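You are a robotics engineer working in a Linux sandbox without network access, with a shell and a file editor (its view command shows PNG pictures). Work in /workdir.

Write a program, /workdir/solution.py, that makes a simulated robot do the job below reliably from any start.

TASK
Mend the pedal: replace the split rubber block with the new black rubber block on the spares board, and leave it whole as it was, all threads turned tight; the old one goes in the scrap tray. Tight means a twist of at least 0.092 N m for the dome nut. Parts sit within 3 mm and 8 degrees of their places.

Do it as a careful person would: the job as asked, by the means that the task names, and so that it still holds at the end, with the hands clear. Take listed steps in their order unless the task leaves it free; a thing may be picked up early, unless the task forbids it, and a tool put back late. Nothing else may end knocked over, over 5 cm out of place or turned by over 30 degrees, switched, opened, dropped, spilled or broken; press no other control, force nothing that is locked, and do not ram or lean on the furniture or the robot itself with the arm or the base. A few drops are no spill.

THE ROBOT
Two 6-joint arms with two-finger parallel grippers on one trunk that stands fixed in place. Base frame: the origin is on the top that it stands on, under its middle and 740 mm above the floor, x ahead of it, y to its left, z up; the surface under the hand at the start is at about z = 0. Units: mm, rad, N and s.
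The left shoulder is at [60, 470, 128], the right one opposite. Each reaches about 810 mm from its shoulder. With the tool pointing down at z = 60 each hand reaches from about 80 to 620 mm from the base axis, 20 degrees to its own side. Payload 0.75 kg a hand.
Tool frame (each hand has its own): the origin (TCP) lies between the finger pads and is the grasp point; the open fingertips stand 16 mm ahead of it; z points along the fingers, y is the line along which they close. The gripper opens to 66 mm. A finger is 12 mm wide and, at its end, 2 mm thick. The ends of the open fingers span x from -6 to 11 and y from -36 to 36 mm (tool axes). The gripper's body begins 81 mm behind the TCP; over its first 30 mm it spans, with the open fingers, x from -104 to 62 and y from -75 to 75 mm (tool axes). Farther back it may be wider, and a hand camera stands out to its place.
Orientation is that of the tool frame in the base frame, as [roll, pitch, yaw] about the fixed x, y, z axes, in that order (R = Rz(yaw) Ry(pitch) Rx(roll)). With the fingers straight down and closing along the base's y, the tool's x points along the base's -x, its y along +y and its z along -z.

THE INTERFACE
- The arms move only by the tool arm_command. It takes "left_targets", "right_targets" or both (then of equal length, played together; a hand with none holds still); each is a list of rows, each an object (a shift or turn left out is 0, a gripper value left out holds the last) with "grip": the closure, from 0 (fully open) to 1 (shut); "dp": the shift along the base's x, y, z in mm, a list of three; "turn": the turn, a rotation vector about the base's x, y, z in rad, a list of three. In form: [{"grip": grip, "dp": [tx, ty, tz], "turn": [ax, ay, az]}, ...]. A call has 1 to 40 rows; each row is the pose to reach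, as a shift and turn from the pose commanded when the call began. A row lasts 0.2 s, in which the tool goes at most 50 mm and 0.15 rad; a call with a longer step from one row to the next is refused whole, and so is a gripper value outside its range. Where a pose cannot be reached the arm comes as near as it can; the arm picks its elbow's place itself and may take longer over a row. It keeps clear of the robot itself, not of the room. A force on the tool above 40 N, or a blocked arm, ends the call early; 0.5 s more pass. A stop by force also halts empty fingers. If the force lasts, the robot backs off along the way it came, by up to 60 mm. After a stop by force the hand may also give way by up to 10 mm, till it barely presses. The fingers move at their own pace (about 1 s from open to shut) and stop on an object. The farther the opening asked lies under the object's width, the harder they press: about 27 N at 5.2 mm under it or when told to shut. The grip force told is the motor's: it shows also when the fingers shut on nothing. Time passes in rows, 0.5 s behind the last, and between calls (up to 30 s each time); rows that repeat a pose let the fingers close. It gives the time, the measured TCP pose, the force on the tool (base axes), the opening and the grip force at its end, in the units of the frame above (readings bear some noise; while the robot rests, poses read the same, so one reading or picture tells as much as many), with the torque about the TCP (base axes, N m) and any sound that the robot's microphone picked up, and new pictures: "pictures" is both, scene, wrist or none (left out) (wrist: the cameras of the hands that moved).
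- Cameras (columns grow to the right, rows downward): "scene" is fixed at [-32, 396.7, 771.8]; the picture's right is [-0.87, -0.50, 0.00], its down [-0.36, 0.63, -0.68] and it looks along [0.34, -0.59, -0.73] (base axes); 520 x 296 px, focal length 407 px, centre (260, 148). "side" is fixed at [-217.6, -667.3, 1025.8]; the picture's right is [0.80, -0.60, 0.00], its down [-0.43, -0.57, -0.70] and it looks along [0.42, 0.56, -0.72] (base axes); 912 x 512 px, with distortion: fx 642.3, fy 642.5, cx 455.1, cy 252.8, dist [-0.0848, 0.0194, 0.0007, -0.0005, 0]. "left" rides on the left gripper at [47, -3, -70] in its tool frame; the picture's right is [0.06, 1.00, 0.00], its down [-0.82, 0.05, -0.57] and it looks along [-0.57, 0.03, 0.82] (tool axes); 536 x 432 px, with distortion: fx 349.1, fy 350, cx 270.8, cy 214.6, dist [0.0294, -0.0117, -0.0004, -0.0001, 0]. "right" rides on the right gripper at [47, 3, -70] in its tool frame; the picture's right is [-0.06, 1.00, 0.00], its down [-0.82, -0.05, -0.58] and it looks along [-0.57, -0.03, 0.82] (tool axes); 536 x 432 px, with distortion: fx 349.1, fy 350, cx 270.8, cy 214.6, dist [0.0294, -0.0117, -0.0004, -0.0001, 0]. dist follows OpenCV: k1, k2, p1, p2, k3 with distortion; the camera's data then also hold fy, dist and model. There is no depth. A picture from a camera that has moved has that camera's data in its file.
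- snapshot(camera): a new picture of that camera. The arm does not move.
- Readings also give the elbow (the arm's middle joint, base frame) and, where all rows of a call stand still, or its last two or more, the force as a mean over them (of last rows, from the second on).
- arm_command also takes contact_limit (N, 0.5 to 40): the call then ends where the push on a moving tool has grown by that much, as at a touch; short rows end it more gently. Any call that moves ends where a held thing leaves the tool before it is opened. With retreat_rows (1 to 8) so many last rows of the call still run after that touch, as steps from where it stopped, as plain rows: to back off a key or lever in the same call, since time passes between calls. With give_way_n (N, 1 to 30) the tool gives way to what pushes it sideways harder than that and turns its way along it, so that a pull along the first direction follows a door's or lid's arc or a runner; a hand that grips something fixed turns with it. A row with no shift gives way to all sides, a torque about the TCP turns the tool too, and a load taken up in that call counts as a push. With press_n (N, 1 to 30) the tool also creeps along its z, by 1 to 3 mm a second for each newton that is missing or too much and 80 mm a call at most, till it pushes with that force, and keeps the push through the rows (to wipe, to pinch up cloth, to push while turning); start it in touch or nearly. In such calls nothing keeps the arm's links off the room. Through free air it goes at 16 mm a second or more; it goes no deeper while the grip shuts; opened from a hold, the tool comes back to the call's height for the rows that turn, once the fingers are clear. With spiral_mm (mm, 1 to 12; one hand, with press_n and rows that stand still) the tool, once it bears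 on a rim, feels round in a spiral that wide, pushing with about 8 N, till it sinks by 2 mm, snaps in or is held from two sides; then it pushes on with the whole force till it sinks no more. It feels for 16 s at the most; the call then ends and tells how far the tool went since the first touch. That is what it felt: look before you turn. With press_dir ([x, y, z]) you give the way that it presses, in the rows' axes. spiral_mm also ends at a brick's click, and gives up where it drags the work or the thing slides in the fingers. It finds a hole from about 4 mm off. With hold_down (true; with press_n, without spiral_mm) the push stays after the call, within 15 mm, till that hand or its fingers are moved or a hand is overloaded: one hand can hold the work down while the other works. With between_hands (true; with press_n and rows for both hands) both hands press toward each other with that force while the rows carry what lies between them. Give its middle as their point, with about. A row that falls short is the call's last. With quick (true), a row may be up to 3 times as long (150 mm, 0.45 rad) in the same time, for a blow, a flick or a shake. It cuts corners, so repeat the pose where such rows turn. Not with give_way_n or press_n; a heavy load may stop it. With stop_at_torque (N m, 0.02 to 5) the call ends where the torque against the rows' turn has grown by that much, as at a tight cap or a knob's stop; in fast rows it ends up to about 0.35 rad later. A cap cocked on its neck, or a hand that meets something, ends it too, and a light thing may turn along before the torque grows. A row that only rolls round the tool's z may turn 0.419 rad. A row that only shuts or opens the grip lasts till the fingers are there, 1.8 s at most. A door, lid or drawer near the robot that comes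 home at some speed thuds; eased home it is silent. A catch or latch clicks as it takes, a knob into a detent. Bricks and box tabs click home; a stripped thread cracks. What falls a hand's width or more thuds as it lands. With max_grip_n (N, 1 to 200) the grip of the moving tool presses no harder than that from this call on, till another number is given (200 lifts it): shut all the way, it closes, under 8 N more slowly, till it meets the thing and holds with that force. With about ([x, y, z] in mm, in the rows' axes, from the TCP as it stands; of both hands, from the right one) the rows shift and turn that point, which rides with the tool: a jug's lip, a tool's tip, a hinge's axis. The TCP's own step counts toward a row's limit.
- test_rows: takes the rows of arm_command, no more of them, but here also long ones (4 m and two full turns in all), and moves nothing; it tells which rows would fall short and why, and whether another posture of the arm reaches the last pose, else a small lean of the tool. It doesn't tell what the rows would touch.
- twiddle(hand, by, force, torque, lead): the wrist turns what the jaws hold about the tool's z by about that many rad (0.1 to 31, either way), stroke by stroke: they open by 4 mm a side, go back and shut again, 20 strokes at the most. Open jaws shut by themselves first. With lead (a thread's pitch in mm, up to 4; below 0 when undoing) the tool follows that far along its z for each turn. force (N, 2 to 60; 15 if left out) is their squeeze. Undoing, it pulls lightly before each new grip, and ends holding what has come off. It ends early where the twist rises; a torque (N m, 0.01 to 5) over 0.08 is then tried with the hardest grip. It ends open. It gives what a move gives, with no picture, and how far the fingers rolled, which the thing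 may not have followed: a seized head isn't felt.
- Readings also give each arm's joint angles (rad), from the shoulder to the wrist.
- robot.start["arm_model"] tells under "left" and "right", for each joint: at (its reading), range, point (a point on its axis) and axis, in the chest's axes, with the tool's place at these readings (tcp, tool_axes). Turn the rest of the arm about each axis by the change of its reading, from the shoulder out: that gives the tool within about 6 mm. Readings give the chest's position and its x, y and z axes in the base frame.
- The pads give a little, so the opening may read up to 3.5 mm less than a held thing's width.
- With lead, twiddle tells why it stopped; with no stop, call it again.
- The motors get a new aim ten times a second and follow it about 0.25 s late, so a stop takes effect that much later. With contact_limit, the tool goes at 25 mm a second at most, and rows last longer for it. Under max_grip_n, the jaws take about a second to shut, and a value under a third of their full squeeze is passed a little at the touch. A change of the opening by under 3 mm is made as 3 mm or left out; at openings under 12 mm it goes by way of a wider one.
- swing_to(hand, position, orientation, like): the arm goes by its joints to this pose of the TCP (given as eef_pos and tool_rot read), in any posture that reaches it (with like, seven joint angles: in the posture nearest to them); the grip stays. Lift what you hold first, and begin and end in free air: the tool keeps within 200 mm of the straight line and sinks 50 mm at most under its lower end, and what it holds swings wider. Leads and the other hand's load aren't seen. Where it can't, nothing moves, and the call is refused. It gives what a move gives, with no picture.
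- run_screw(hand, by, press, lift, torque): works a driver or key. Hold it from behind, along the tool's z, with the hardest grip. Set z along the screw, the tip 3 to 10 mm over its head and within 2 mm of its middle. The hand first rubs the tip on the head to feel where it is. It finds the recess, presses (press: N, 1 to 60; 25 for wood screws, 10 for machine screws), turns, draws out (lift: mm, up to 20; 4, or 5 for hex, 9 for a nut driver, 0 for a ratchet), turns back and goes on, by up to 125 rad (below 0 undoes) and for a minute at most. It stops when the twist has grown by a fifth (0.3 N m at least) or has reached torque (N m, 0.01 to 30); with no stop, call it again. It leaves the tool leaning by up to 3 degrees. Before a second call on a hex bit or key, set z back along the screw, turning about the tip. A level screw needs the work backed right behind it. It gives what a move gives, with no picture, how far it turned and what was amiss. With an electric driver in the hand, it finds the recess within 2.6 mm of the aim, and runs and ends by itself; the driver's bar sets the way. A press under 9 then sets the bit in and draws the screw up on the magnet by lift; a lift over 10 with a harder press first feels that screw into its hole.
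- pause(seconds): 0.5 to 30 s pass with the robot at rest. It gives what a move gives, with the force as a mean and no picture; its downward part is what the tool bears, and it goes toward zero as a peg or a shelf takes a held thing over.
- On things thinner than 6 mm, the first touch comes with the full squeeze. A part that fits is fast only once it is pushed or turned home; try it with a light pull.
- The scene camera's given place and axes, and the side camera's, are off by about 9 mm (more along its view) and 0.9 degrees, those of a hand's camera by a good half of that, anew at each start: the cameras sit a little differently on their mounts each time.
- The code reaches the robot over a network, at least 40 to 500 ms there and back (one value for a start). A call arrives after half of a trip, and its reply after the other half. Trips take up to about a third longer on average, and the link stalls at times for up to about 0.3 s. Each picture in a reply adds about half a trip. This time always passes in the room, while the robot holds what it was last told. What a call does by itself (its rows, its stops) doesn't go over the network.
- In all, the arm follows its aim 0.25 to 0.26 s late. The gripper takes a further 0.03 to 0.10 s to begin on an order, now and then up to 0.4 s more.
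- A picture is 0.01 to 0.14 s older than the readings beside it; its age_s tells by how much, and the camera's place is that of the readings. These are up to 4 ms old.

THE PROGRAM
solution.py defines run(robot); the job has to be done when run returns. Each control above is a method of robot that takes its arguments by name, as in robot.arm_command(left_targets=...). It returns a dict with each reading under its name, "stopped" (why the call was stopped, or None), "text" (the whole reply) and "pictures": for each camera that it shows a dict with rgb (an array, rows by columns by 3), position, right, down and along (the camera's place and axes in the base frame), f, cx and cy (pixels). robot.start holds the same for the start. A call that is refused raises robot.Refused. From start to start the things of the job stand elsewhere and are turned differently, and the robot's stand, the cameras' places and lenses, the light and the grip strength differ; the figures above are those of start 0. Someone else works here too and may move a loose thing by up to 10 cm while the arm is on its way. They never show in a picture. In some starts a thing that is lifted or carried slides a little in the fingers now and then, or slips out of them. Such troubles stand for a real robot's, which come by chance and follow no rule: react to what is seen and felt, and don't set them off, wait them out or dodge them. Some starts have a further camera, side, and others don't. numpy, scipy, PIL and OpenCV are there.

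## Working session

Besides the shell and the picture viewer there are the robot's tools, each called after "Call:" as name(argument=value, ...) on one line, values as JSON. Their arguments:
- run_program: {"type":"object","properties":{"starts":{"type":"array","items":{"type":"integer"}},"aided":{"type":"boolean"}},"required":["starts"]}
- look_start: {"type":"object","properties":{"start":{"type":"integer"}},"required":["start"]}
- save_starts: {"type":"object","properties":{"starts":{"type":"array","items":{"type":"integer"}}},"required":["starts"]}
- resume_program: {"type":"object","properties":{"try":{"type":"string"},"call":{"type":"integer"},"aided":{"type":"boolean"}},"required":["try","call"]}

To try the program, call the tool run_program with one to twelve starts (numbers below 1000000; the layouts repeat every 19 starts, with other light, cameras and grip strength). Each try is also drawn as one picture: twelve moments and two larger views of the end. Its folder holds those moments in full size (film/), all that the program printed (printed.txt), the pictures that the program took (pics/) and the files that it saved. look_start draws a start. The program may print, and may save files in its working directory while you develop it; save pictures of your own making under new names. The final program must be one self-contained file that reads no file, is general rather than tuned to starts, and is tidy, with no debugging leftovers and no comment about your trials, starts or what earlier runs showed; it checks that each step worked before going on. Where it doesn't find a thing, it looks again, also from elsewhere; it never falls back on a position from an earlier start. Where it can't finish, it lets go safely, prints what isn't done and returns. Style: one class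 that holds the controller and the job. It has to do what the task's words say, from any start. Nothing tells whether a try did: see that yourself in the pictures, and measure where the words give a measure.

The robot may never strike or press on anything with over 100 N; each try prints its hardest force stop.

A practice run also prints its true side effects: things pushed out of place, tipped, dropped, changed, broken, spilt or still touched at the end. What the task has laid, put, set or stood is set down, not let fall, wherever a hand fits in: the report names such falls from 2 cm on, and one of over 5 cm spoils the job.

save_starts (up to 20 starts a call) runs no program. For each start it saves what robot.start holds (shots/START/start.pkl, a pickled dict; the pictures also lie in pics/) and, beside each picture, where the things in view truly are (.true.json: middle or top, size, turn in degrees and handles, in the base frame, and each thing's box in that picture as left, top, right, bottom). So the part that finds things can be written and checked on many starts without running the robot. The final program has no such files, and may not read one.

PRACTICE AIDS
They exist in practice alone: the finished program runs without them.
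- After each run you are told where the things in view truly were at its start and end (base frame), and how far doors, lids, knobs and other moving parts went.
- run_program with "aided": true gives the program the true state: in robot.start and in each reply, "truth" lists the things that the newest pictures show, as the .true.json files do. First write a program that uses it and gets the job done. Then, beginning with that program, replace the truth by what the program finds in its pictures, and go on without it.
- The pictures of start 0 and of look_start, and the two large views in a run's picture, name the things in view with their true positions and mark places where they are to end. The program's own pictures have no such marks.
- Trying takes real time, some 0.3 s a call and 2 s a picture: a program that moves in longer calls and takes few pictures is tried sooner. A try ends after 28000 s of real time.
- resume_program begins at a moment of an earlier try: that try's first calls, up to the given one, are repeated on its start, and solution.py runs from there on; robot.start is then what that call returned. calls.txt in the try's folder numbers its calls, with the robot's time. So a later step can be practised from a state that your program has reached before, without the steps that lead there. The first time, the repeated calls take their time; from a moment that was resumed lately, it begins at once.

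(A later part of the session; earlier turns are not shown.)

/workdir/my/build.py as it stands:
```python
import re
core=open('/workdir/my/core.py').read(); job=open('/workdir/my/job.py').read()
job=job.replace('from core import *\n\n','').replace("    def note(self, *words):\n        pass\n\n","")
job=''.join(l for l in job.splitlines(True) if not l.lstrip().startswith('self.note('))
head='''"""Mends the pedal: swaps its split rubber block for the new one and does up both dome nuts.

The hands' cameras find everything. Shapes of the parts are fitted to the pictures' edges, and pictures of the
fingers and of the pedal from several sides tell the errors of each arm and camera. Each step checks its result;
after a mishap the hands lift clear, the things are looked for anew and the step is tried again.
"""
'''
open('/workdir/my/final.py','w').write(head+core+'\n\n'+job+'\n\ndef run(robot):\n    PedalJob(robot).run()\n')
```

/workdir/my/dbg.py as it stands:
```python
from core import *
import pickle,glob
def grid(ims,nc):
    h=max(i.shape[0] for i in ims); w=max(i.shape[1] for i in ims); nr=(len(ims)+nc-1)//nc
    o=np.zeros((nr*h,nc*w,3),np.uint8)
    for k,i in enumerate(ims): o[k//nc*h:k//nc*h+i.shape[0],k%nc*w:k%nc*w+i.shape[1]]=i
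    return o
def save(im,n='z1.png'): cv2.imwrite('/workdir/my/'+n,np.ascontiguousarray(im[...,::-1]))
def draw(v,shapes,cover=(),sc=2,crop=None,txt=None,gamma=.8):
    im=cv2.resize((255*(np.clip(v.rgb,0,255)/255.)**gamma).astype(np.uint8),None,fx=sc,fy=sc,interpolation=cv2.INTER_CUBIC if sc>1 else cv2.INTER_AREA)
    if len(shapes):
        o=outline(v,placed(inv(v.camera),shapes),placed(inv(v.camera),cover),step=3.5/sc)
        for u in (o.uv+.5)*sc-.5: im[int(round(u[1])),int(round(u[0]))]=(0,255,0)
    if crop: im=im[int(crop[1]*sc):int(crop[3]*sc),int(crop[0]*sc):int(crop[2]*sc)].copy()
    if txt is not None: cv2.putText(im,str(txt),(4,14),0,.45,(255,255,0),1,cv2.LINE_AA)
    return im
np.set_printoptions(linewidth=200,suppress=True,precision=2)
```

```bash
cd /workdir/my; wc -l core.py job.py build.py harness.py; cat core.py
```

```text
  506 core.py
 1100 job.py
   12 build.py
  122 harness.py
 1740 total
import itertools
from types import SimpleNamespace as Record

import cv2
import numpy as np
from numpy.linalg import inv, norm
from scipy.ndimage import gaussian_filter1d
from scipy.optimize import least_squares
from scipy.spatial import ConvexHull
from scipy.spatial.transform import Rotation

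# ---------------------------------------------------------------- poses (4 x 4; mm, rad)

X, Y, Z = np.eye(3)
PI = np.pi


def turn(vector):
    return cv2.Rodrigues(np.asarray(vector, float))[0]


def rotvec(R):
    return Rotation.from_matrix(R).as_rotvec()


def frame(p=(0, 0, 0), R=np.eye(3)):
    T = np.eye(4)
    T[:3, :3], T[:3, 3] = R, p
    return T


def flat(x=0, y=0, z=0, yaw=0):
    return frame((x, y, z), turn(Z * yaw))


def spun(axis, angle):
    return frame(R=turn(axis * angle))


def carry(T, points):
    return np.asarray(points, float) @ T[:3, :3].T + T[:3, 3]


def twist(x):
    return frame(x[:3], turn(x[3:]))


def untwist(T):
    return np.r_[T[:3, 3], rotvec(T[:3, :3])]


def gap(A, B):
    """Shift and turn, in base axes, that take pose B to pose A."""
    return np.r_[A[:3, 3] - B[:3, 3], rotvec(A[:3, :3] @ B[:3, :3].T)]


def yaw_of(T):
    return np.arctan2(T[1, 0], T[0, 0])


def wrap(angle, period=2 * PI):
    return (angle + period / 2) % period - period / 2


def facing(T, like):
    """A pose, or the one turned half round on the spot, whichever is more like another."""
    return T if like is None or T[:3, 0] @ like[:3, 0] >= 0 else frame(T[:3, 3], turn(Z * PI) @ T[:3, :3])


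def between(A, B, share):
    step = gap(B, A) * share
    return frame(A[:3, 3] + step[:3], turn(step[3:]) @ A[:3, :3])


def pointing_down(p, yaw=0., lean=0.):
    """A tool pose with the fingers down, turned by yaw and leant about the closing line."""
    return frame(p, turn(Z * yaw) @ np.diag([-1., 1, -1]) @ turn(Y * lean))


# ---------------------------------------------------------------- the arm

SHOULDER = np.array([60., 470, 128])
MIRROR = {'left': np.array([-1, 1, 1, -1, 1, -1.]), 'right': np.ones(6)}
UPPER_ARM, FOREARM, HAND, LONGEST = np.array([59.7, 0, 300]), 300., 199.7, 594.
LOWEST = np.array([-2.9, -1.7, .36, -2.9, .25, -2.95])
HIGHEST = np.array([2.9, 1.17, 3., 2.9, 2.12, 2.95])
DEAD_BAND = np.array([.003, .016, .006, .003, .004, .004])


def forward(shoulder, q):
    T = frame(shoulder)
    shifts = (0 * Z, 0 * Z, UPPER_ARM, FOREARM * Z, 0 * Z, 0 * Z)
    for axis, shift, angle in zip((Z, Y, Y, Z, Y, Z), shifts, q):
        T = T @ frame(shift, turn(axis * angle))
    return T @ frame(HAND * Z)


def backward(shoulder, T, roll=0.):
    """Joint angles for a tool pose (elbow up, last joint nearest to roll), or None."""
    wrist = T[:3, 3] - HAND * T[:3, 2] - shoulder
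    upper, span = norm(UPPER_ARM), norm(wrist)
    bend = (span ** 2 - upper ** 2 - FOREARM ** 2) / (2 * upper * FOREARM)
    if abs(bend) >= 1:
        return None
    bend, crank = np.arccos(bend), np.arctan2(UPPER_ARM[0], UPPER_ARM[2])
    waist = np.arctan2(wrist[1], wrist[0])
    lift = (np.arctan2(norm(wrist[:2]), wrist[2]) - crank
            - np.arctan2(FOREARM * np.sin(bend), upper + FOREARM * np.cos(bend)))
    R = (turn(Z * waist) @ turn(Y * (lift + bend + crank))).T @ T[:3, :3]
    return np.array([waist, lift, bend + crank, np.arctan2(R[1, 2], R[0, 2]),
                     np.arccos(np.clip(R[2, 2], -1, 1)),
                     roll + wrap(np.arctan2(R[2, 1], -R[2, 0]) - roll)])


def reach_for(shoulder, T, roll=0., most=1.2):
    """Joint angles for a tool pose; at arm's length the tool leans as much as it has to."""
    out = T[:3, 3] - shoulder
    axis = np.cross(out, Z) / norm(out[:2])
    for lean in np.arange(0, most + .001, .004):
        R = turn(axis * lean) @ T[:3, :3]
        if norm(out - HAND * R[:, 2]) < LONGEST:
            return backward(shoulder, frame(T[:3, 3], R), roll)
    return None


# ---------------------------------------------------------------- shapes: lists of convex solids

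def solid(points, tone='any', creases=True, cut=None):
    """The hull of the points. Its tone says how its outline stands out in a picture.

    cut: a height at which it is only cut off, and has no edges.
    """
    points = np.asarray(points, float)
    hull = ConvexHull(points)
    planes = hull.equations
    edges = [(np.delete(corners, k), (planes[i], planes[j]))
             for i, (corners, beside) in enumerate(zip(hull.simplices, hull.neighbors))
             for k, j in enumerate(beside) if j > i and planes[i, :3] @ planes[j, :3] < .9999]
    edges = [edge for edge in edges if (points[edge[0], 2] != cut).any()]
    ends, faces = (np.array(column) for column in zip(*edges))
    sharp = ((faces[:, 0, :3] * faces[:, 1, :3]).sum(1) < .9) & creases
    return Record(points=points, ends=ends, faces=faces, sharp=sharp, tone=tone,
                  planes=np.unique(planes.round(5), axis=0))


def placed(T, shape):
    back = inv(T)
    return [Record(points=carry(T, s.points), ends=s.ends, faces=s.faces @ back, sharp=s.sharp,
                   tone=s.tone, planes=s.planes @ back) for s in shape]


def apart(shape, other):
    """A lower bound of the distance between two shapes."""
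    def beyond(a, b):
        return (b.points @ a.planes[:, :3].T + a.planes[:, 3]).min(0).max()
    return min((max(beyond(a, b), beyond(b, a)) for a in shape for b in other), default=np.inf)


def box(length, width, z0, z1, x=0., y=0.):
    return [(x + a * length / 2, y + b * width / 2, z)
            for a in (-1, 1) for b in (-1, 1) for z in (z0, z1)]


def lathe(rings, sides=16):
    angles = (np.arange(sides) + .5) * 2 * PI / sides
    return [(r * np.cos(a), r * np.sin(a), z) for r, z in rings for a in angles]


TIP = 16.2
FINGER = np.array([(8.47, -.05, TIP), (8.47, 1.52, TIP), (-1.51, -.05, TIP), (-1.51, 1.52, TIP),
                   (14.49, 2.98, -14), (14.49, 14.94, -14), (-12.38, 2.98, -14), (-12.38, 14.94, -14)])
FINGER_END = [[solid(FINGER * (1, side, 1), 'dark', False, -14)] for side in (-1, 1)]
FINGER_WHOLE = [[solid(np.vstack([FINGER[:4], FINGER[:4] + 2.2 * (FINGER[4:] - FINGER[:4])])
                       * (1, side, 1))] for side in (-1, 1)]


def fingers(width, halves=FINGER_WHOLE):
    return placed(flat(y=-width / 2), halves[0]) + placed(flat(y=width / 2), halves[1])


HAND_BODY = [solid(box(166, 64, -150, -81, x=-21) + box(68, 150, -115, -81)), solid(box(46, 46, -81, -60, x=50)),
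             solid(box(56, 130, -81, -50)), solid(box(90, 90, -240, -140))]
POLE = [solid(lathe([(56, 0), (56, 85)], 8)), solid(lathe([(32, 85), (32, 900)], 8))]
TABLE = [solid(box(3000, 3000, -300, 0))]

# The pedal's frame stands on the table under its middle, with x along the row of rods.
RODS, BLOCK_SEAT, PLATE_SEAT, NUT_SEAT, NUT_FREE, ROD_TOP = 34., 88., 121., 124., 130.2, 134.
FAR_EDGE = 520.
HOLDER = [solid(box(128.8, 98.8, 0, 35), 'blue')]
FRAME = [solid(box(100, 32, 35, ROD_TOP))]
SPINDLE = [solid(lathe([(7.6, 124.4), (3.9, 134)]))]
ROD_PAIR = [solid(lathe([(3, 55), (3, ROD_TOP - .8), (2.3, ROD_TOP)]) + X * x, cut=55) for x in (RODS, -RODS)]
BLOCK, SPLIT_BLOCK = ([solid(box(24, 24, -29.5, 29.5) + box(20, 20, -33, 33), tone, False)]
                      for tone in ('dark', 'grey'))
PLATE = [solid(points, 'grey') for points in (box(93.4, 26.4, 0, 3.4), box(35.7, 1.4, 0, 10.7, y=-13.8),
                                              box(35.7, 1.4, 0, 10.7, y=13.8))]
NUT = placed(spun(Z, PI / 6), [solid(lathe([(6.95, 0), (6.95, 10.5)], 6), 'copper'),
                               solid(lathe([(5.6, 10.5), (3.05, 15.5)]), 'copper', False),
                               solid(lathe([(3.2, -.1), (3.1, .5)]), 'dark', False, .5)])
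TRAY = [solid(box(150, 120, 0, 30), 'red')]
BOARD = [solid(box(180, 140, 0, 12))]
LEAFLET = [solid(box(193, 440, 0, 1, x=96.5) + box(2, 440, 264, 265, x=96.5))]


# ---------------------------------------------------------------- fitting shapes to pictures

def make_view(picture):
    """A picture without distortion, with its camera."""
    rgb, f = picture['rgb'], picture['f']
    K = np.array([[f, 0, picture['cx']], [0, f, picture['cy']], [0, 0, 1]])
    if 'dist' in picture:
        lens = K.copy()
        lens[1, 1] = picture['fy']
        maps = cv2.initUndistortRectifyMap(lens, np.asarray(picture['dist'], float), None, K,
                                           rgb.shape[1::-1], cv2.CV_32FC1)
        rgb = cv2.remap(rgb, *maps, cv2.INTER_CUBIC, borderMode=cv2.BORDER_REPLICATE)
    axes = np.array([picture['right'], picture['down'], picture['along']]).T
    return Record(rgb=rgb, f=f, centre=K[:2, 2] - .5, size=np.array(rgb.shape[1::-1]),
                  camera=frame(picture['position'], Rotation.from_matrix(axes).as_matrix()))


def pixels(view, P):
    return P[..., :2] / np.maximum(P[..., 2:], 1e-3) * view.f + view.centre


def hidden(P, shape, margin=0.):
    """Which points (camera frame) lie behind a solid of the shape."""
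    behind = np.zeros(len(P), bool)
    for s in shape:
        slope = P @ s.planes[:, :3].T
        slope[np.abs(slope) < 1e-9] = 1e-9
        t = (margin - .03 - s.planes[:, 3]) / slope
        behind |= np.where(slope < 0, t, 0).max(1) < np.minimum(np.where(slope > 0, t, 1).min(1), 1)
    return behind


def outline(view, shape, cover=(), step=4.):
    """Points along the visible edges of a shape (camera frame), with their outward normals."""
    rows = []
    for k, s in enumerate(shape):
        front = s.faces[:, :, 3] > 0
        rim = front[:, 0] != front[:, 1]
        A, B = s.points[s.ends[:, 0]], s.points[s.ends[:, 1]]
        use = (rim | (front.all(1) & s.sharp)) & (A[:, 2] > 8) & (B[:, 2] > 8)
        A, B, rim = A[use], B[use], rim[use]
        along = pixels(view, B) - pixels(view, A)
        length = norm(along, axis=1) + 1e-9
        count = np.clip(np.round(length / step), 1, 200).astype(int)
        edge = np.repeat(np.arange(len(count)), count)
        t = (np.arange(count.sum()) - np.repeat(np.cumsum(count) - count, count) + .5) / count[edge]
        P = A[edge] + t[:, None] * (B - A)[edge]
        N = (along[:, ::-1] * (1, -1) / length[:, None])[edge]
        N *= np.sign((N * (pixels(view, P) - pixels(view, s.points.mean(0)))).sum(1))[:, None]
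        rows.append(np.c_[P, N, (length / count / step)[edge], rim[edge], np.full(len(edge), k)])
    rows = np.vstack(rows)
    uv = pixels(view, rows[:, :3])
    rows = rows[((uv > 3) & (uv < view.size - 4)).all(1)]
    rows = rows[~hidden(rows[:, :3], shape) & ~hidden(rows[:, :3], cover, .8)]
    part = rows[:, 7].astype(int)
    tone = np.where(rows[:, 6] > 0, np.array([s.tone for s in shape])[part], 'any')
    return Record(P=rows[:, :3], uv=pixels(view, rows[:, :3]), N=rows[:, 3:5], weight=rows[:, 5],
                  part=part, tone=tone)


def edges_across(view, line, reach):
    """Offsets and strengths (0 to 1) of the picture's edges across each point of an outline."""
    step = max(.5, reach / 20)
    offsets = np.arange(-reach, reach + step / 2, step)
    profile, rgb = 0, view.rgb.astype(np.float32)
    for aside in (-1.5, 0, 1.5):
        at = (line.uv + aside * line.N[:, ::-1] * (1, -1))[:, None] + offsets[:, None] * line.N[:, None]
        profile = profile + cv2.remap(rgb, at.astype(np.float32), None, cv2.INTER_LINEAR,
                                      borderMode=cv2.BORDER_REPLICATE) / 3
    blur = max(.7 / step, .8)
    slope = gaussian_filter1d(profile, blur, axis=1, order=1, mode='nearest') * blur * 2.5
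    level = gaussian_filter1d(profile, 3 * blur, axis=1, mode='nearest')
    copper = np.maximum(slope / (level + 12) @ (-1, 0, 1), 0)
    slope /= level.mean(2, keepdims=True) + 30
    r = norm(slope, axis=2) / 1.7
    r[line.tone == 'copper'] = copper[line.tone == 'copper']
    for tone, colour in (('blue', (1, 0, -1)), ('dark', (1 / 3, 1 / 3, 1 / 3))):
        r[line.tone == tone] = np.maximum(slope[line.tone == tone] @ colour, 0)
    before, r, after = r[:, :-2], r[:, 1:-1], r[:, 2:]
    fine = np.clip(.5 * (before - after) / np.minimum(before - 2 * r + after, -1e-9), -1, 1)
    return offsets[1:-1] + fine * step, ((r >= before) & (r > after)) * r ** 2 / (r ** 2 + .12 ** 2)


def fit(view, shape, pose, spread, cover=(), reaches=(10, 6, 3, 3), expected=None):
    """Moves a shape from pose till its edges lie on those of the picture.

    spread: how far (3 shifts, 3 turns, in the shape's own axes) it may be from the expected pose.
    """
    to_camera = inv(view.camera)
    T, T0 = to_camera @ pose, to_camera @ (pose if expected is None else expected)
    cover = placed(to_camera, cover)
    prior = np.diag(1 / np.asarray(spread, float) ** 2)
    for reach in reaches:
        line = outline(view, placed(T, shape), cover)
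        if len(line.P) < 6:
            return Record(pose=pose, score=0., length=0., info=np.zeros((6, 6)))
        offsets, strength = edges_across(view, line, reach + 2)
        M = carry(inv(T), line.P)
        for sigma in np.geomspace(reach * .6, max(reach * .2, .6), 6):
            P = carry(T, M)
            off = offsets - ((pixels(view, P) - line.uv) * line.N).sum(1)[:, None]
            pull = strength * np.exp(-.5 * (off / sigma) ** 2)
            total = pull.sum(1)
            weight = line.weight * total / (total + .3) / (2 * sigma) ** 2
            G = np.c_[line.N, -(line.N * P[:, :2]).sum(1) / P[:, 2]] * (view.f / P[:, 2:]) @ T[:3, :3]
            J = np.c_[G, np.cross(M, G)]
            info = J.T @ (J * weight[:, None])
            drive = J.T @ (weight * (pull * off).sum(1) / (total + 1e-9)) - prior @ untwist(inv(T0) @ T)
            T = T @ twist(np.linalg.solve(info + prior, drive))
    hits = (strength * np.exp(-.5 * off ** 2)).max(1)
    return Record(pose=view.camera @ T, score=hits @ line.weight / line.weight.sum(),
                  length=line.weight.sum(), info=info)


# ---------------------------------------------------------------- finding things by their colour

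def painted(view, shape):
    """The pixels that a shape covers."""
    image = np.zeros(view.rgb.shape[:2], np.uint8)
    to_camera = inv(view.camera)
    for s in shape:
        P = carry(to_camera, s.points)
        P = P[P[:, 2] > 5]
        if len(P) > 2:
            corners = np.round(np.clip(pixels(view, P), -3e4, 3e4) * 8).astype(np.int32)
            cv2.fillConvexPoly(image, cv2.convexHull(corners), 1, shift=3)
    return image > 0


def grown(mask, by):
    return cv2.dilate(mask.astype(np.uint8), np.ones((2 * by + 1,) * 2, np.uint8)) > 0


def ground(view, uv, height):
    """Where a pixel's ray comes down to a height."""
    ray = view.camera[:3, :3] @ np.r_[(uv - view.centre) / view.f, 1]
    return view.camera[:3, 3] + ray * (height - view.camera[2, 3]) / min(ray[2], -.1)


def colours(view):
    """Masks of the colours that tell the things apart, measured against the table's wood."""
    level = np.log(cv2.GaussianBlur(view.rgb, (0, 0), 1) + np.float32(8))
    red, yellow = level[..., 0] - level[..., 1], level[..., 1] - level[..., 2]
    light = level.mean(2)
    usual = np.array([.27, .34, 4.8])
    samples = np.stack([red, yellow, light], -1)[::6, ::6].reshape(-1, 3)
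    for radius in (.18, .13, .1):
        near = samples[(norm(samples[:, :2] - usual[:2], axis=1) < radius) & (samples[:, 2] > 3.9)]
        if len(near) > 300:
            usual = np.median(near, axis=0)
    red, yellow, light = red - usual[0], yellow - usual[1], light - usual[2]
    blue, scarlet = (red + yellow < -.56) & (yellow < -.28), (red - 1.2 * yellow > .42) & (yellow < -.06)
    return {'wood': (np.hypot(red, yellow) < .14) & (light > -.7),
            'blue': blue & (light > -1),
            'red': scarlet & (light > -1),
            'any blue': blue,
            'any red': scarlet | (red > .45) & (yellow < .05),
            'dark': light < np.where(yellow < -.2, -.55, -.75),
            'grey': (red + yellow < -.22) | (yellow < -.15) & (red < .2),
            'copper': ~grown(~grown((red > .1) & (yellow > -.1) & (light > -1.5) & ~scarlet, 2), 2),
            'white': (np.hypot(red + .18, yellow + .24) < .11) & (light > -.1)}


def filled(view, shape, cover):
    """The share of a shape's uncovered pixels that have its colour."""
    part = painted(view, shape) & ~painted(view, cover)
    return (part & colours(view)[shape[0].tone]).sum() / (part.sum() + 1)


def patches(view, tone, cover):
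    """The uncovered pixels, those with a tone, and those of the plain tops that things may stand on."""
    masks = colours(view)
    clear = ~grown(painted(view, [s for s in cover if s.tone not in ('blue', 'red')]), 3)
    own, plain = masks[tone], masks['wood']
    for base in (s for s in cover if s.tone in ('blue', 'red')):
        top = painted(view, [Record(points=base.points[base.points[:, 2] > base.points[:, 2].mean()])])
        clear &= ~grown(painted(view, [base]), 3) | ~grown(~top, 3)
        bare = top & masks['any ' + base.tone]
        own, plain = own & ~bare, plain | bare
    return Record(tone=tone, clear=clear, own=own & clear, plain=plain)


def slide(view, masks, shape, T, rounds):
    """Slides a shape over the table onto the patch of its colour, and rates how well it fills it."""
    body = np.vstack([s.points for s in shape if s.tone == masks.tone])
    middle = body.mean(0)
    window = middle + (body - middle) * 1.25 + np.sign(body - middle) * 4

    def shown(*parts):
        return painted(view, [Record(points=carry(T, points)) for points in parts])

    def centre(patch):
        m = cv2.moments(patch.view(np.uint8), True)
        return ground(view, np.array([m['m10'], m['m01']]) / m['m00'], carry(T, middle)[2])

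    for left in range(rounds, -1, -1):
        seen = masks.clear & ~shown(*(s.points for s in shape if s.tone != masks.tone))
        expected, around = shown(body) & seen, shown(window) & seen
        patch = around & masks.own
        if not expected.any() or not patch.any():
            return Record(pose=T, overlap=0., share=0.)
        if left:
            T = frame((centre(patch) - centre(expected)) * (1, 1, 0)) @ T
    ring = around & ~expected
    alone = min(1, 4 * (ring & masks.plain).sum() / (ring.sum() + 1))
    return Record(pose=T, overlap=alone * (expected & patch).sum() / (expected | patch).sum(),
                  share=expected.sum() / area_of(view, carry(T, body)))


def area_of(view, points):
    uv = pixels(view, carry(inv(view.camera), points))
    return cv2.contourArea(cv2.convexHull(uv.astype(np.float32))) + 1


def on_table(spot):
    """Whether a spot is on the part of the table where the work lies, away from the arms' feet."""
    x, y = spot[0], abs(spot[1])
    return -100 < x < FAR_EDGE and y < 480 and np.hypot(x - SHOULDER[0], y - SHOULDER[1]) > 150


def match(view, shape, rests, cover):
    """Poses on the table in which a shape fills a patch of its first solid's colour, the best first.

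    rests: the ways in which it may stand, as poses over the origin.
    """
    masks, found = patches(view, shape[0].tone, cover), []
    _, _, stats, centres = cv2.connectedComponentsWithStats(grown(masks.own, 1).view(np.uint8))
    for k, rest in itertools.product(np.argsort(-stats[1:, 4])[:12] + 1, rests):
        points = carry(rest, shape[0].points)
        spot = ground(view, centres[k], points[:, 2].mean()) * (1, 1, 0)
        if on_table(spot) and .15 < stats[k, 4] / area_of(view, points + spot) < 3:
            best = max((slide(view, masks, shape, flat(*spot, yaw) @ rest, 2) for yaw in np.arange(0, PI, PI / 8)),
                       key=lambda m: m.overlap)
            for step in (PI / 16, PI / 32):
                T = best.pose
                best = max((slide(view, masks, shape, frame(T[:3, 3], turn(Z * a) @ T[:3, :3]), 2)
                            for a in (-step, 0, step)), key=lambda m: m.overlap)
            found.append(best)
    least = .3 if masks.tone == 'copper' else .5
    return sorted((m for m in found if m.share > .3 and m.overlap > least), key=lambda m: -m.overlap)


# ---------------------------------------------------------------- a plan of the table

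CELL = 4.
CELLS = np.stack(np.meshgrid(np.arange(40, 640, CELL), np.arange(-440, 480, CELL), [0.], indexing='ij'),
                 -1)[:, :, 0]


def cell_of(points):
    cells = np.clip(((points - CELLS[0, 0]) / CELL).round().astype(int), 0, np.array(CELLS.shape) - 1)
    return cells[..., 0], cells[..., 1]


def table_plan(views, covers):
    """For each cell of the table, the share of the pictures that show there wood, paper and an edge."""
    counts = np.zeros((4,) + CELLS.shape[:2], np.float32)
    for view, cover in zip(views, covers):
        masks, clear = colours(view), ~grown(painted(view, cover), 4)
        light = np.log(cv2.GaussianBlur(view.rgb, (0, 0), 1).mean(2) + 8)
        edges = grown(np.abs(light - cv2.GaussianBlur(light, (0, 0), 3)) > .06, 2)
        P = carry(inv(view.camera), CELLS)
        near = (P[..., 2] > 0) & (norm(P, axis=2) < 640)
        uv = pixels(view, P).astype(np.float32)
        for count, mask in zip(counts, (masks['wood'], masks['white'], edges, clear)):
            count += near * cv2.remap((mask & clear).view(np.uint8), uv, None, cv2.INTER_NEAREST)
    wood, paper, edges = counts[:3] / np.maximum(counts[3], 1)
    return Record(wood=wood, paper=paper, edges=edges)


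def leaflet_on(plan):
    """The pose of the standing leaflet: the foot line of the largest patch of paper."""
    paper = (plan.paper > .4) & (plan.wood < .25)
    paper = cv2.morphologyEx(paper.view(np.uint8), cv2.MORPH_OPEN, np.ones((2, 2), np.uint8))
    count, labels, stats, _ = cv2.connectedComponentsWithStats(grown(paper, 2).view(np.uint8))
    if count < 2 or stats[1:, 4].max() * CELL ** 2 < 15000:
        return None
    points = CELLS[(labels == 1 + np.argmax(stats[1:, 4])) & (paper > 0)]

    def depth(yaw):
        behind = points @ turn(Z * yaw)[:, 0]
        return behind.mean() - np.percentile(behind, 3)

    T = spun(Z, min(np.arange(-.5, .5, .02), key=depth))
    points = carry(inv(T), points)
    foot = np.percentile(points[:, 0], 2)
    return T @ flat(foot, np.percentile(points[points[:, 0] < foot + 40, 1], (1, 99)).mean())


def board_on(plan):
    """The pose of the spares board: a rectangle of edges round plain wood."""
    edges = plan.edges * (cv2.blur(plan.wood, (5, 5)) > .6)
    around = np.mgrid[-32:33, -32:33].transpose(1, 2, 0) * CELL
    best = .25, None
    for yaw in np.arange(0, PI, PI / 60):
        out = (np.abs(around @ turn(Z * yaw)[:2, :2]) - (90, 70)).max(2)
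        rim, inside = (np.float32(m / m.sum()) for m in (np.abs(out) < 5, out < -12))
        score = (cv2.filter2D(edges, -1, rim - inside, borderType=cv2.BORDER_CONSTANT)
                 * cv2.filter2D(plan.wood, -1, inside, borderType=cv2.BORDER_CONSTANT))
        if score.max() > best[0]:
            best = score.max(), flat(*CELLS.reshape(-1, 3)[np.argmax(score)], yaw)
    return best[1]
```

```bash
cd /workdir/my; sed -n 1,420p job.py
```

```text
from core import *

# ---------------------------------------------------------------- the job

USUAL_ERRORS = np.array([.03, .02, .02, .04, .03, .03, 4, 4, 4, .008, .008, .008])
SIGHT = np.array([-.4, 0, .917])
HEX, PITCH = PI / 3, 1.
TIGHT = .15  # N m as read at the wrist: the 0.092 that is asked for, plus the reading's noise and friction

# How a part is held, in its own frame: the fingers close along y, on a width of `across` that is `squashed` to
# that share, and their tips pass the point at height `pinch` by `depth`; when it is upside down, the point
# `under`. Its foot lies at height `foot`. `twins` are the turns that make no difference to it, `sides` the
# further ones by which a grasp may differ.
NUT_HOLD = Record(across=12, squashed=1, opening=22, pinch=6., under=(0, 0, 5), depth=3., foot=0.,
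                  sides=[flat()], twins=[spun(Z, k * HEX) for k in range(6)])
PLATE_HOLD = Record(across=28, squashed=1, opening=44, pinch=6.5, under=(-27, 0, 3), depth=3.5, foot=0.,
                    sides=[flat(), spun(Z, PI)], twins=[flat()])
BLOCK_HOLD = Record(across=24, squashed=.955, opening=40, pinch=18., under=None, depth=10., foot=-33.,
                    sides=[flat()], twins=[spun(Z, k * PI / 2) @ spun(X, end) for k in range(4) for end in (0, PI)])

# The ways in which things may rest on a level top, the upright one first.
NUT_RESTS = [flat(), flat(z=15.5) @ spun(X, PI), flat(z=6) @ spun(Y, PI / 2) @ flat(z=-7, yaw=PI / 2)]
PLATE_RESTS = [flat(), flat(z=10.7) @ spun(X, PI)]
BLOCK_RESTS = [flat(z=33), flat(z=12) @ spun(Y, PI / 2)]


def sighting(view, found, shift, angle):
    """A fit as a measurement in its camera's frame, no surer than that shift and angle."""
    spread = inv(found.info + np.eye(6) * 1e-4) + np.diag([shift ** 2] * 3 + [angle ** 2] * 3)
    return Record(view=view, back=inv(found.pose) @ view.camera, weight=np.linalg.cholesky(inv(spread)).T)


class PedalJob:
    def __init__(self, robot):
        self.robot, self.reading = robot, robot.start
        self.arms = []
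        for name, side in (('left', 1), ('right', -1)):
            arm = Record(name=name, side=side, shoulder=SHOULDER * (1, side, 1),
                         offsets=np.zeros(6), play=np.zeros(6), load=None, finger_fits=[])
            read = self.motors(arm)[1]
            arm.aim = self.motors(arm)[0]
            arm.mount = arm.stated_mount = inv(read) @ make_view(robot.start['pictures'][name]).camera
            self.arms.append(arm)
        self.views, self.pedal_fits, self.pedal = [], [], flat()
        self.things = []
        self.holder = self.add('holder', HOLDER + SPINDLE + ROD_PAIR, flat())
        self.plate = self.add('end plate', PLATE, flat(z=PLATE_SEAT), PLATE_HOLD, PLATE_RESTS)
        self.nuts = [self.add(name, NUT, flat(x, 0, NUT_SEAT, PI / 2), NUT_HOLD, NUT_RESTS)
                     for name, x in (('first dome nut', RODS), ('second dome nut', -RODS))]
        self.old, self.kept = (self.add(name, SPLIT_BLOCK, flat(x, z=BLOCK_SEAT), BLOCK_HOLD, BLOCK_RESTS)
                               for name, x in (('split block', RODS), ('sound block', -RODS)))
        self.new = self.add('new block', BLOCK, None, BLOCK_HOLD, BLOCK_RESTS)
        self.new.seat = self.old.seat
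        for nut in self.nuts:
            nut.seat = flat(nut.pose[0, 3], z=NUT_FREE)
        self.tray = self.add('scrap tray', TRAY)
        self.leaflet, self.board = self.add('leaflet', LEAFLET), self.add('spares board', BOARD)
        self.pedal_found, self.free, self.tries = False, None, 0

    def note(self, *words):
        pass

    # ------------------------------------------------------------ what is where

    def add(self, name, shape, seat=None, hold=None, rests=(flat(),)):
        """A thing is `on` the 'table', the 'pedal' or an arm, which its pose is relative to, or not yet found.

        seat: its pose on the pedal, if it begins there. It isn't `sure` when it has to be looked for.
        """
        self.things.append(Record(name=name, shape=shape, hold=hold, rests=rests, seat=seat, pose=seat,
                                  on=None if seat is None else 'pedal', sure=seat is not None))
        return self.things[-1]

    def holder_of(self, thing):
        return next((arm for arm in self.arms if arm.load is thing), None)

    def where(self, thing):
        if thing.on == 'arm':
            return self.tool(self.holder_of(thing)) @ thing.pose
        return self.pedal @ thing.pose if thing.on == 'pedal' else thing.pose

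    def pedal_shape(self, *without):
        return [s for t in self.things if t.on == 'pedal' and not any(t is w for w in without)
                for s in placed(t.pose, t.shape)]

    def scene(self, *without):
        places = ('table', 'pedal') if self.pedal_found else ('table',)
        return POLE + [s for t in self.things if t.on in places and not any(t is w for w in without)
                       for s in placed(self.where(t), t.shape)]

    def hand(self, arm, width=None):
        """The hand with what it holds, in the tool's frame."""
        load = placed(arm.load.pose, arm.load.shape) if arm.load else []
        return fingers(self.width(arm) if width is None else width) + HAND_BODY + load

    # ------------------------------------------------------------ readings

    def motors(self, arm):
        """The joint angles and the tool's pose as the motors read them."""
        R = Rotation.from_euler('xyz', self.reading[arm.name + '_tool_rot']).as_matrix()
        return (np.delete(self.reading[arm.name + '_joint angles'], 2) * MIRROR[arm.name],
                frame(self.reading[arm.name + '_eef_pos'], R))

    def tool(self, arm, motors=None, offsets=None):
        """Where the tool truly is, as far as the calibration tells."""
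        q, read = motors or self.motors(arm)
        offsets = arm.offsets if offsets is None else offsets
        return forward(arm.shoulder, q + offsets) @ inv(forward(arm.shoulder, q)) @ read

    def joints(self, arm):
        q = self.motors(arm)[0] + arm.offsets
        exact = backward(arm.shoulder, self.tool(arm), q[5])
        return q if exact is None else exact

    def width(self, arm):
        return self.reading[arm.name + '_width']

    def look(self, arm):
        view = make_view(self.robot.snapshot(camera=arm.name)['pictures'][arm.name])
        view.arm, view.motors, view.width = arm, self.motors(arm), self.width(arm)
        view.camera = self.tool(arm) @ arm.mount
        return view

    def fingers_in(self, view):
        return placed(view.camera @ inv(view.arm.mount), fingers(view.width))

    # ------------------------------------------------------------ motion

    def reset(self, arm, q):
        """Swings to a posture, after which the commanded pose is known exactly."""
        T = forward(arm.shoulder, q)
        self.reading = self.robot.swing_to(
            hand=arm.name, position=T[:3, 3].tolist(), like=np.insert(q * MIRROR[arm.name], 2, 0).tolist(),
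            orientation=Rotation.from_matrix(T[:3, :3]).as_euler('xyz').tolist())
        arm.aim, arm.play = q, np.zeros(6)

    def follow(self, arm, path, width=None, until=None, **options):
        """Plays joint angles row by row, taking up the dead band of each joint that turns back.

        Tells whether it got to the end. A stop is an error unless its reason holds the words `until`.
        """
        q, aim, play, aims = self.joints(arm), arm.aim, arm.play, []
        for goal in path:
            pushed = np.clip(play + (goal - q) / .002, -1, 1) * (np.abs(goal - q) > 1e-7)
            aim = np.clip(aim + goal - q + DEAD_BAND * (pushed - play), LOWEST - (0, 0, .06, 0, 0, 0), HIGHEST)
            q, play = goal, pushed
            aims.append(aim)
        arm.play = play
        grip = {} if width is None else {'grip': 1 - width / 66}
        for first in range(0, len(aims), 40):
            start = forward(arm.shoulder, arm.aim)
            steps = [gap(forward(arm.shoulder, aim), start) for aim in aims[first:first + 40]]
            rows = [dict(dp=step[:3].tolist(), turn=step[3:].tolist(), **grip) for step in steps]
            self.reading = self.robot.arm_command(**{arm.name + '_targets': rows}, **options)
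            arm.aim = aims[first + len(steps) - 1]
            stopped = self.reading['stopped']
            if stopped and 'the measured one' in stopped:
                arm.aim, arm.play = self.motors(arm)[0], np.zeros(6)
            if stopped and (until is None or until not in stopped):
                raise RuntimeError(f'the {arm.name} arm was stopped: {stopped}')
            if stopped:
                return False
            if 'out of reach' in self.reading['text']:
                raise RuntimeError(f'the {arm.name} arm fell short')
        return True

    def swing(self, arm, q, goal):
        """Rows from one posture to another, joint by joint."""
        poses = [forward(arm.shoulder, step) for step in np.linspace(q, goal, 5)]
        speed = 4 * np.max([norm(gap(A, B).reshape(2, 3), axis=1) for A, B in zip(poses, poses[1:])], axis=0)
        return list(np.linspace(q, goal, int(max(speed[0] / 22, speed[1] / .1)) + 2)[1:])

    def reach(self, arm, pose, roll=0.):
        q = reach_for(arm.shoulder, pose, roll)
        if q is None:
            raise RuntimeError(f'a place is out of reach of the {arm.name} arm')
        return q

    def line(self, arm, q, pose, step=20.):
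        """Rows that take the tool straight from a posture to a pose."""
        start, path = forward(arm.shoulder, q), [q]
        far = norm(gap(pose, start).reshape(2, 3), axis=1)
        for share in np.linspace(0, 1, int(max(far[0] / step, far[1] / .08)) + 2)[1:]:
            path.append(self.reach(arm, between(start, pose, share), path[-1][5]))
        return path[1:]

    def posture(self, arm, pose, lean=0.):
        """The joint angles for a pose, if the arm gets there without leaning by more than that."""
        q = reach_for(arm.shoulder, pose, most=lean)
        return q if q is not None and self.allowed(arm, q, .05) else None

    def allowed(self, arm, q, margin=0.):
        return (LOWEST + margin < q - arm.offsets).all() and (q - arm.offsets < HIGHEST - margin).all()

    def room(self, arm, path, *without, width=None):
        """The least distance of the hand from the table and the things on it, over some postures."""
        hand, scene = self.hand(arm, width), self.scene(*without) + TABLE
        return min(apart(placed(forward(arm.shoulder, q), hand), scene) for q in path)

    def route(self, arm, goal):
        """The lowest way to a posture that keeps clear of everything, or None."""
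        def raised(q, level):
            T = forward(arm.shoulder, q)
            return self.line(arm, q, flat(z=level - T[2, 3]) @ T) if level > T[2, 3] else [q]

        q, best = self.joints(arm), (8, None)
        for detour, level in itertools.product((False, True), range(130, 350, 30)):
            up, down = raised(q, level), raised(goal, level)[::-1] + [goal]
            stops = [up[-1]] + [np.r_[self.home(arm)[:5], roll] for roll in (q[5], goal[5]) if detour] + down[:1]
            across = [row for a, b in zip(stops, stops[1:]) for row in self.swing(arm, a, b)]
            room = min(25, self.room(arm, up[-1:] + across))
            if room > best[0] + 1 and all(self.allowed(arm, row) for row in up[1:] + down):
                best = room, up + up[-1:] + across + down
            if best[0] >= 24:
                break
        return best[1]

    def travel(self, arm, goal, width=None):
        path = self.route(arm, goal)
        if path is None:
            raise RuntimeError(f'the {arm.name} hand has no free way')
        self.follow(arm, path, width)

    def go(self, arm, pose, width=None, step=20., near=.8, tries=4):
        """Goes straight to a pose, and makes up for falling short."""
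        for tried in range(1, tries + 3):
            path = self.line(arm, self.joints(arm), pose, step)
            self.follow(arm, path, width)
            off = gap(forward(arm.shoulder, path[-1]), self.tool(arm))
            self.note('go', off * (1, 1, 1, 57, 57, 57), 'lag', ((arm.aim - self.motors(arm)[0]) * 1e3).round())
            if norm(off[:3]) < near and norm(off[3:]) < near / 60 or tried >= tries and norm(off[:3]) < 3.5:
                break

    def roll(self, q, to, step=.4):
        """Rows that only turn the last joint."""
        return list(np.linspace(q, np.r_[q[:5], to], int(abs(to - q[5]) / step) + 2))

    def grip(self, arm, width, **options):
        self.follow(arm, [self.joints(arm)], width, **options)

    def home(self, arm):
        return backward(arm.shoulder, pointing_down((290, 400 * arm.side, 300), -.3 * arm.side))

    def viewpoints(self, arm, target, distances, room=25):
        """Postures in which the hand's camera has a point in view, ahead of the fingers."""
        for yaw, lean, tilt, distance in itertools.product(np.arange(-PI, PI, PI / 6), (.45, .2, -.1, -.4, -.7),
                                                           (0, -.3, .3), distances):
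            R = (pointing_down(target, yaw, lean) @ spun(X, tilt))[:3, :3]
            q = self.posture(arm, frame(target - R @ (arm.mount[:3, 3] + distance * SIGHT), R))
            if q is not None and self.room(arm, [q]) > room:
                yield q

    # ------------------------------------------------------------ calibration

    def fit_fingers(self, view):
        """Finds the fingers in a picture, which tells how the camera sits on its hand."""
        arm, shape = view.arm, fingers(view.width, FINGER_END)
        expected, spread = view.camera @ inv(arm.stated_mount), (5, 5, 7, .01, .01, .01)
        starts = [view.camera @ inv(arm.mount)]
        if not arm.finger_fits:
            starts += [expected @ flat(x, y, z) for x in (-5, 5) for y in (-5, 5) for z in (-7, 7)]
        best = max((fit(view, shape, T, spread, reaches=(24, 12, 6, 3, 3), expected=expected) for T in starts),
                   key=lambda f: f.score)
        if best.score > .65:
            arm.finger_fits.append(sighting(view, best, .15, .001))
            self.calibrate()

    def calibrate(self):
        """Joint offsets and camera mounts that best explain all fits of the fingers and the pedal."""
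        def unpack(x):
            return {arm.name: (part[:6], arm.stated_mount @ twist(part[6:]))
                    for arm, part in zip(self.arms, x[:24].reshape(2, 12))}

        def misfits(x):
            errors, pedal = unpack(x), flat(x[24], x[25], 0, x[26])
            rows = [x[:24] / np.tile(USUAL_ERRORS, 2)]
            for arm in self.arms:
                tool = inv(errors[arm.name][1])
                rows += [s.weight @ untwist(s.back @ tool) for s in arm.finger_fits]
            for s in self.pedal_fits:
                offsets, mount = errors[s.view.arm.name]
                camera = self.tool(s.view.arm, s.view.motors, offsets) @ mount
                rows.append(s.weight @ untwist(s.back @ inv(camera) @ pedal))
            return np.concatenate(rows)

        start = [np.r_[arm.offsets, untwist(inv(arm.stated_mount) @ arm.mount)] for arm in self.arms]
        start = np.r_[start[0], start[1], self.pedal[:2, 3], yaw_of(self.pedal)]
        scale = np.r_[USUAL_ERRORS, USUAL_ERRORS, 10, 10, .03]
        result = least_squares(lambda step: misfits(start + step * scale), np.zeros(27), loss='soft_l1',
                               f_scale=2., max_nfev=25, ftol=1e-4)
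        x = start + result.x * scale
        for arm in self.arms:
            arm.offsets, arm.mount = unpack(x)[arm.name]
        self.pedal = flat(x[24], x[25], 0, x[26])
        for view in self.views:
            view.camera = self.tool(view.arm, view.motors) @ view.arm.mount
        return norm(result.fun[len(result.fun) - 6 * len(self.pedal_fits):].reshape(-1, 6), axis=1)

    def fit_pedal(self, view):
        """The pedal's pose as one picture shows it, or None."""
        shape, cover = self.pedal_shape(), self.fingers_in(view)
        starts = [self.pedal] + [facing(m.pose, self.pedal) for m in match(view, shape, [flat()], cover)[:2]]
        fits = [fit(view, shape, T, (30, 30, 20, .06, .06, .15), cover, (20, 12, 6, 3, 3)) for T in starts]
        masks = patches(view, 'blue', cover)
        fits = [f for f in fits if f.score > .45 and slide(view, masks, shape, f.pose, 0).overlap > .55]
        return max(fits, key=lambda f: f.score, default=None)

    def learn_arm(self, arm):
        """Looks at the pedal from many sides, and so learns the arm's errors."""
        choice = sorted(self.viewpoints(arm, carry(self.pedal, (0, 0, 80)), (210, 265, 320), 40),
                        key=lambda q: forward(arm.shoulder, q)[2, 2])
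        choice = np.array(choice[:max(25, sum(forward(arm.shoulder, q)[2, 2] < -.87 for q in choice))])
        weights, chosen, misfits = (1, 1, 1, 1.5, 1.5, .4), [], None
        far = -norm((choice - self.joints(arm)) * weights, axis=1)
        for _ in range(8):
            chosen.append(choice[np.argmax(far)])
            far = np.min([norm((choice - q) * weights, axis=1) for q in chosen], axis=0)
        for q in chosen[:1] + sorted(chosen[1:], key=lambda q: q[5]):
            if self.route(arm, q) is None:
                continue
            self.travel(arm, q)
            view = self.look(arm)
            self.views.append(view)
            found = self.fit_pedal(view)
            self.note('cal', arm.name, found and (round(found.score, 2), gap(found.pose, self.pedal) * (1, 1, 1, 57, 57, 57)))
            if found:
                self.pedal_fits.append(sighting(view, found, .35, .002))
                misfits = self.calibrate()
        self.travel(arm, self.home(arm))
        self.note('misfits', misfits, arm.offsets * 1e3)
        if sum(s.view.arm is arm for s in self.pedal_fits) < 3 or np.percentile(misfits, 80) > 10:
            raise RuntimeError(f'the {arm.name} hand\'s pictures of the pedal do not agree')

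    # ------------------------------------------------------------ finding things

    def survey(self):
        """Pictures of the table from above."""
        views = []
        for arm in self.arms:
            self.use(arm)
            self.travel(arm, self.home(arm))
            for bearing, radius, width in ((.6, 270, 22), (.95, 300, 66), (1.4, 280, 66), (1.15, 430, 66)):
                yaw = -arm.side * bearing
                pose = pointing_down(arm.shoulder + turn(Z * yaw) @ (radius, 0, 180), yaw, .2)
                goal = self.reach(arm, pose)
                self.follow(arm, self.swing(arm, self.joints(arm), goal) + [goal] * 2, None if arm.load else width)
                views.append(self.look(arm))
        return views

    def candidates(self, views, shape, rests, cover):
        """Where a thing may be, going by all these pictures; the likeliest first."""
        found = [m for view in views for m in match(view, shape, rests, self.fingers_in(view) + cover)]
        ranked = []
        while found:
            spots = np.array([m.pose[:2, 3] for m in found])
            near = norm(spots[:, None] - spots, axis=2) < 55
            worth = np.array([m.overlap ** 2 * min(m.share, .8) for m in found])
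            group = near[np.argmax(near @ worth)]
            ranked.append(found[np.argmax(worth * group)].pose)
            found = [m for m, taken in zip(found, group) if not taken]
        return ranked

    def map_table(self):
        """Finds the leaflet, the board and the free parts of the table."""
        plan = table_plan(self.views, [self.fingers_in(view) + self.scene(self.leaflet, self.board)
                                       for view in self.views])
        for thing, pose in ((self.leaflet, leaflet_on(plan)), (self.board, board_on(plan))):
            thing.pose, thing.on = pose, None if pose is None else 'table'
        self.free = cv2.distanceTransform(np.pad((plan.wood > .7) & (plan.edges < .4), 1).view(np.uint8),
                                          cv2.DIST_L2, 5)[1:-1, 1:-1] * CELL

    def locate_pedal(self, views):
        found = self.candidates(views, self.pedal_shape(), [flat()], POLE)
        if not found:
            raise RuntimeError('the pedal is not to be seen')
        self.pedal, self.pedal_found = facing(found[0], self.pedal), True

    def get_ready(self):
        self.views, self.pedal_fits = [], []
        for arm in self.arms:
            self.reset(arm, self.home(arm))
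        self.views = self.survey()
        for view in sorted(self.views, key=lambda view: -view.width):
            self.fit_fingers(view)
        self.locate_pedal(self.views)
        self.map_table()
        for arm in self.arms:
            self.use(arm)
            self.learn_arm(arm)
        self.map_table()
        self.find_split_block()
        self.holder.sure = True

    def see_pedal(self, view, *without):
        """Follows the pedal in a picture from near by."""
        cover = self.fingers_in(view) + self.load_in(view)
        found = fit(view, self.pedal_shape(*without), self.pedal, (8, 8, 2, .01, .01, .04), cover, (12, 6, 3, 3),
                    flat(*self.pedal[:2, 3], 0, yaw_of(self.pedal)))
        self.note('pedal', round(found.score, 2), int(found.length), gap(found.pose @ flat(z=125), self.pedal @ flat(z=125)) * (1, 1, 1, 57, 57, 57))
        if found.length > 30:
            if found.score < .33:
                raise RuntimeError('the pedal is not where it was')
            self.pedal = found.pose

    def load_in(self, view):
        load = view.arm.load
        return placed(view.camera @ inv(view.arm.mount) @ load.pose, load.shape) if load else []

    def find_split_block(self):
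        """Turns the pedal's frame so that its x points to the paler, perished block."""
        paler = []
        for view in self.views:
            light = np.log(view.rgb.mean(2) + 8)
            ends = [light[painted(view, placed(self.where(block), [solid(box(12, 12, -25, 15))]))
                          & ~painted(view, self.fingers_in(view) + self.scene(block, self.holder))]
                    for block in (self.old, self.kept)]
            if min(map(len, ends)) > 60:
                paler.append(np.median(ends[0]) - np.median(ends[1]))
        self.note('paler', np.array(paler))
        if not paler or abs(np.median(paler)) < .2:
```

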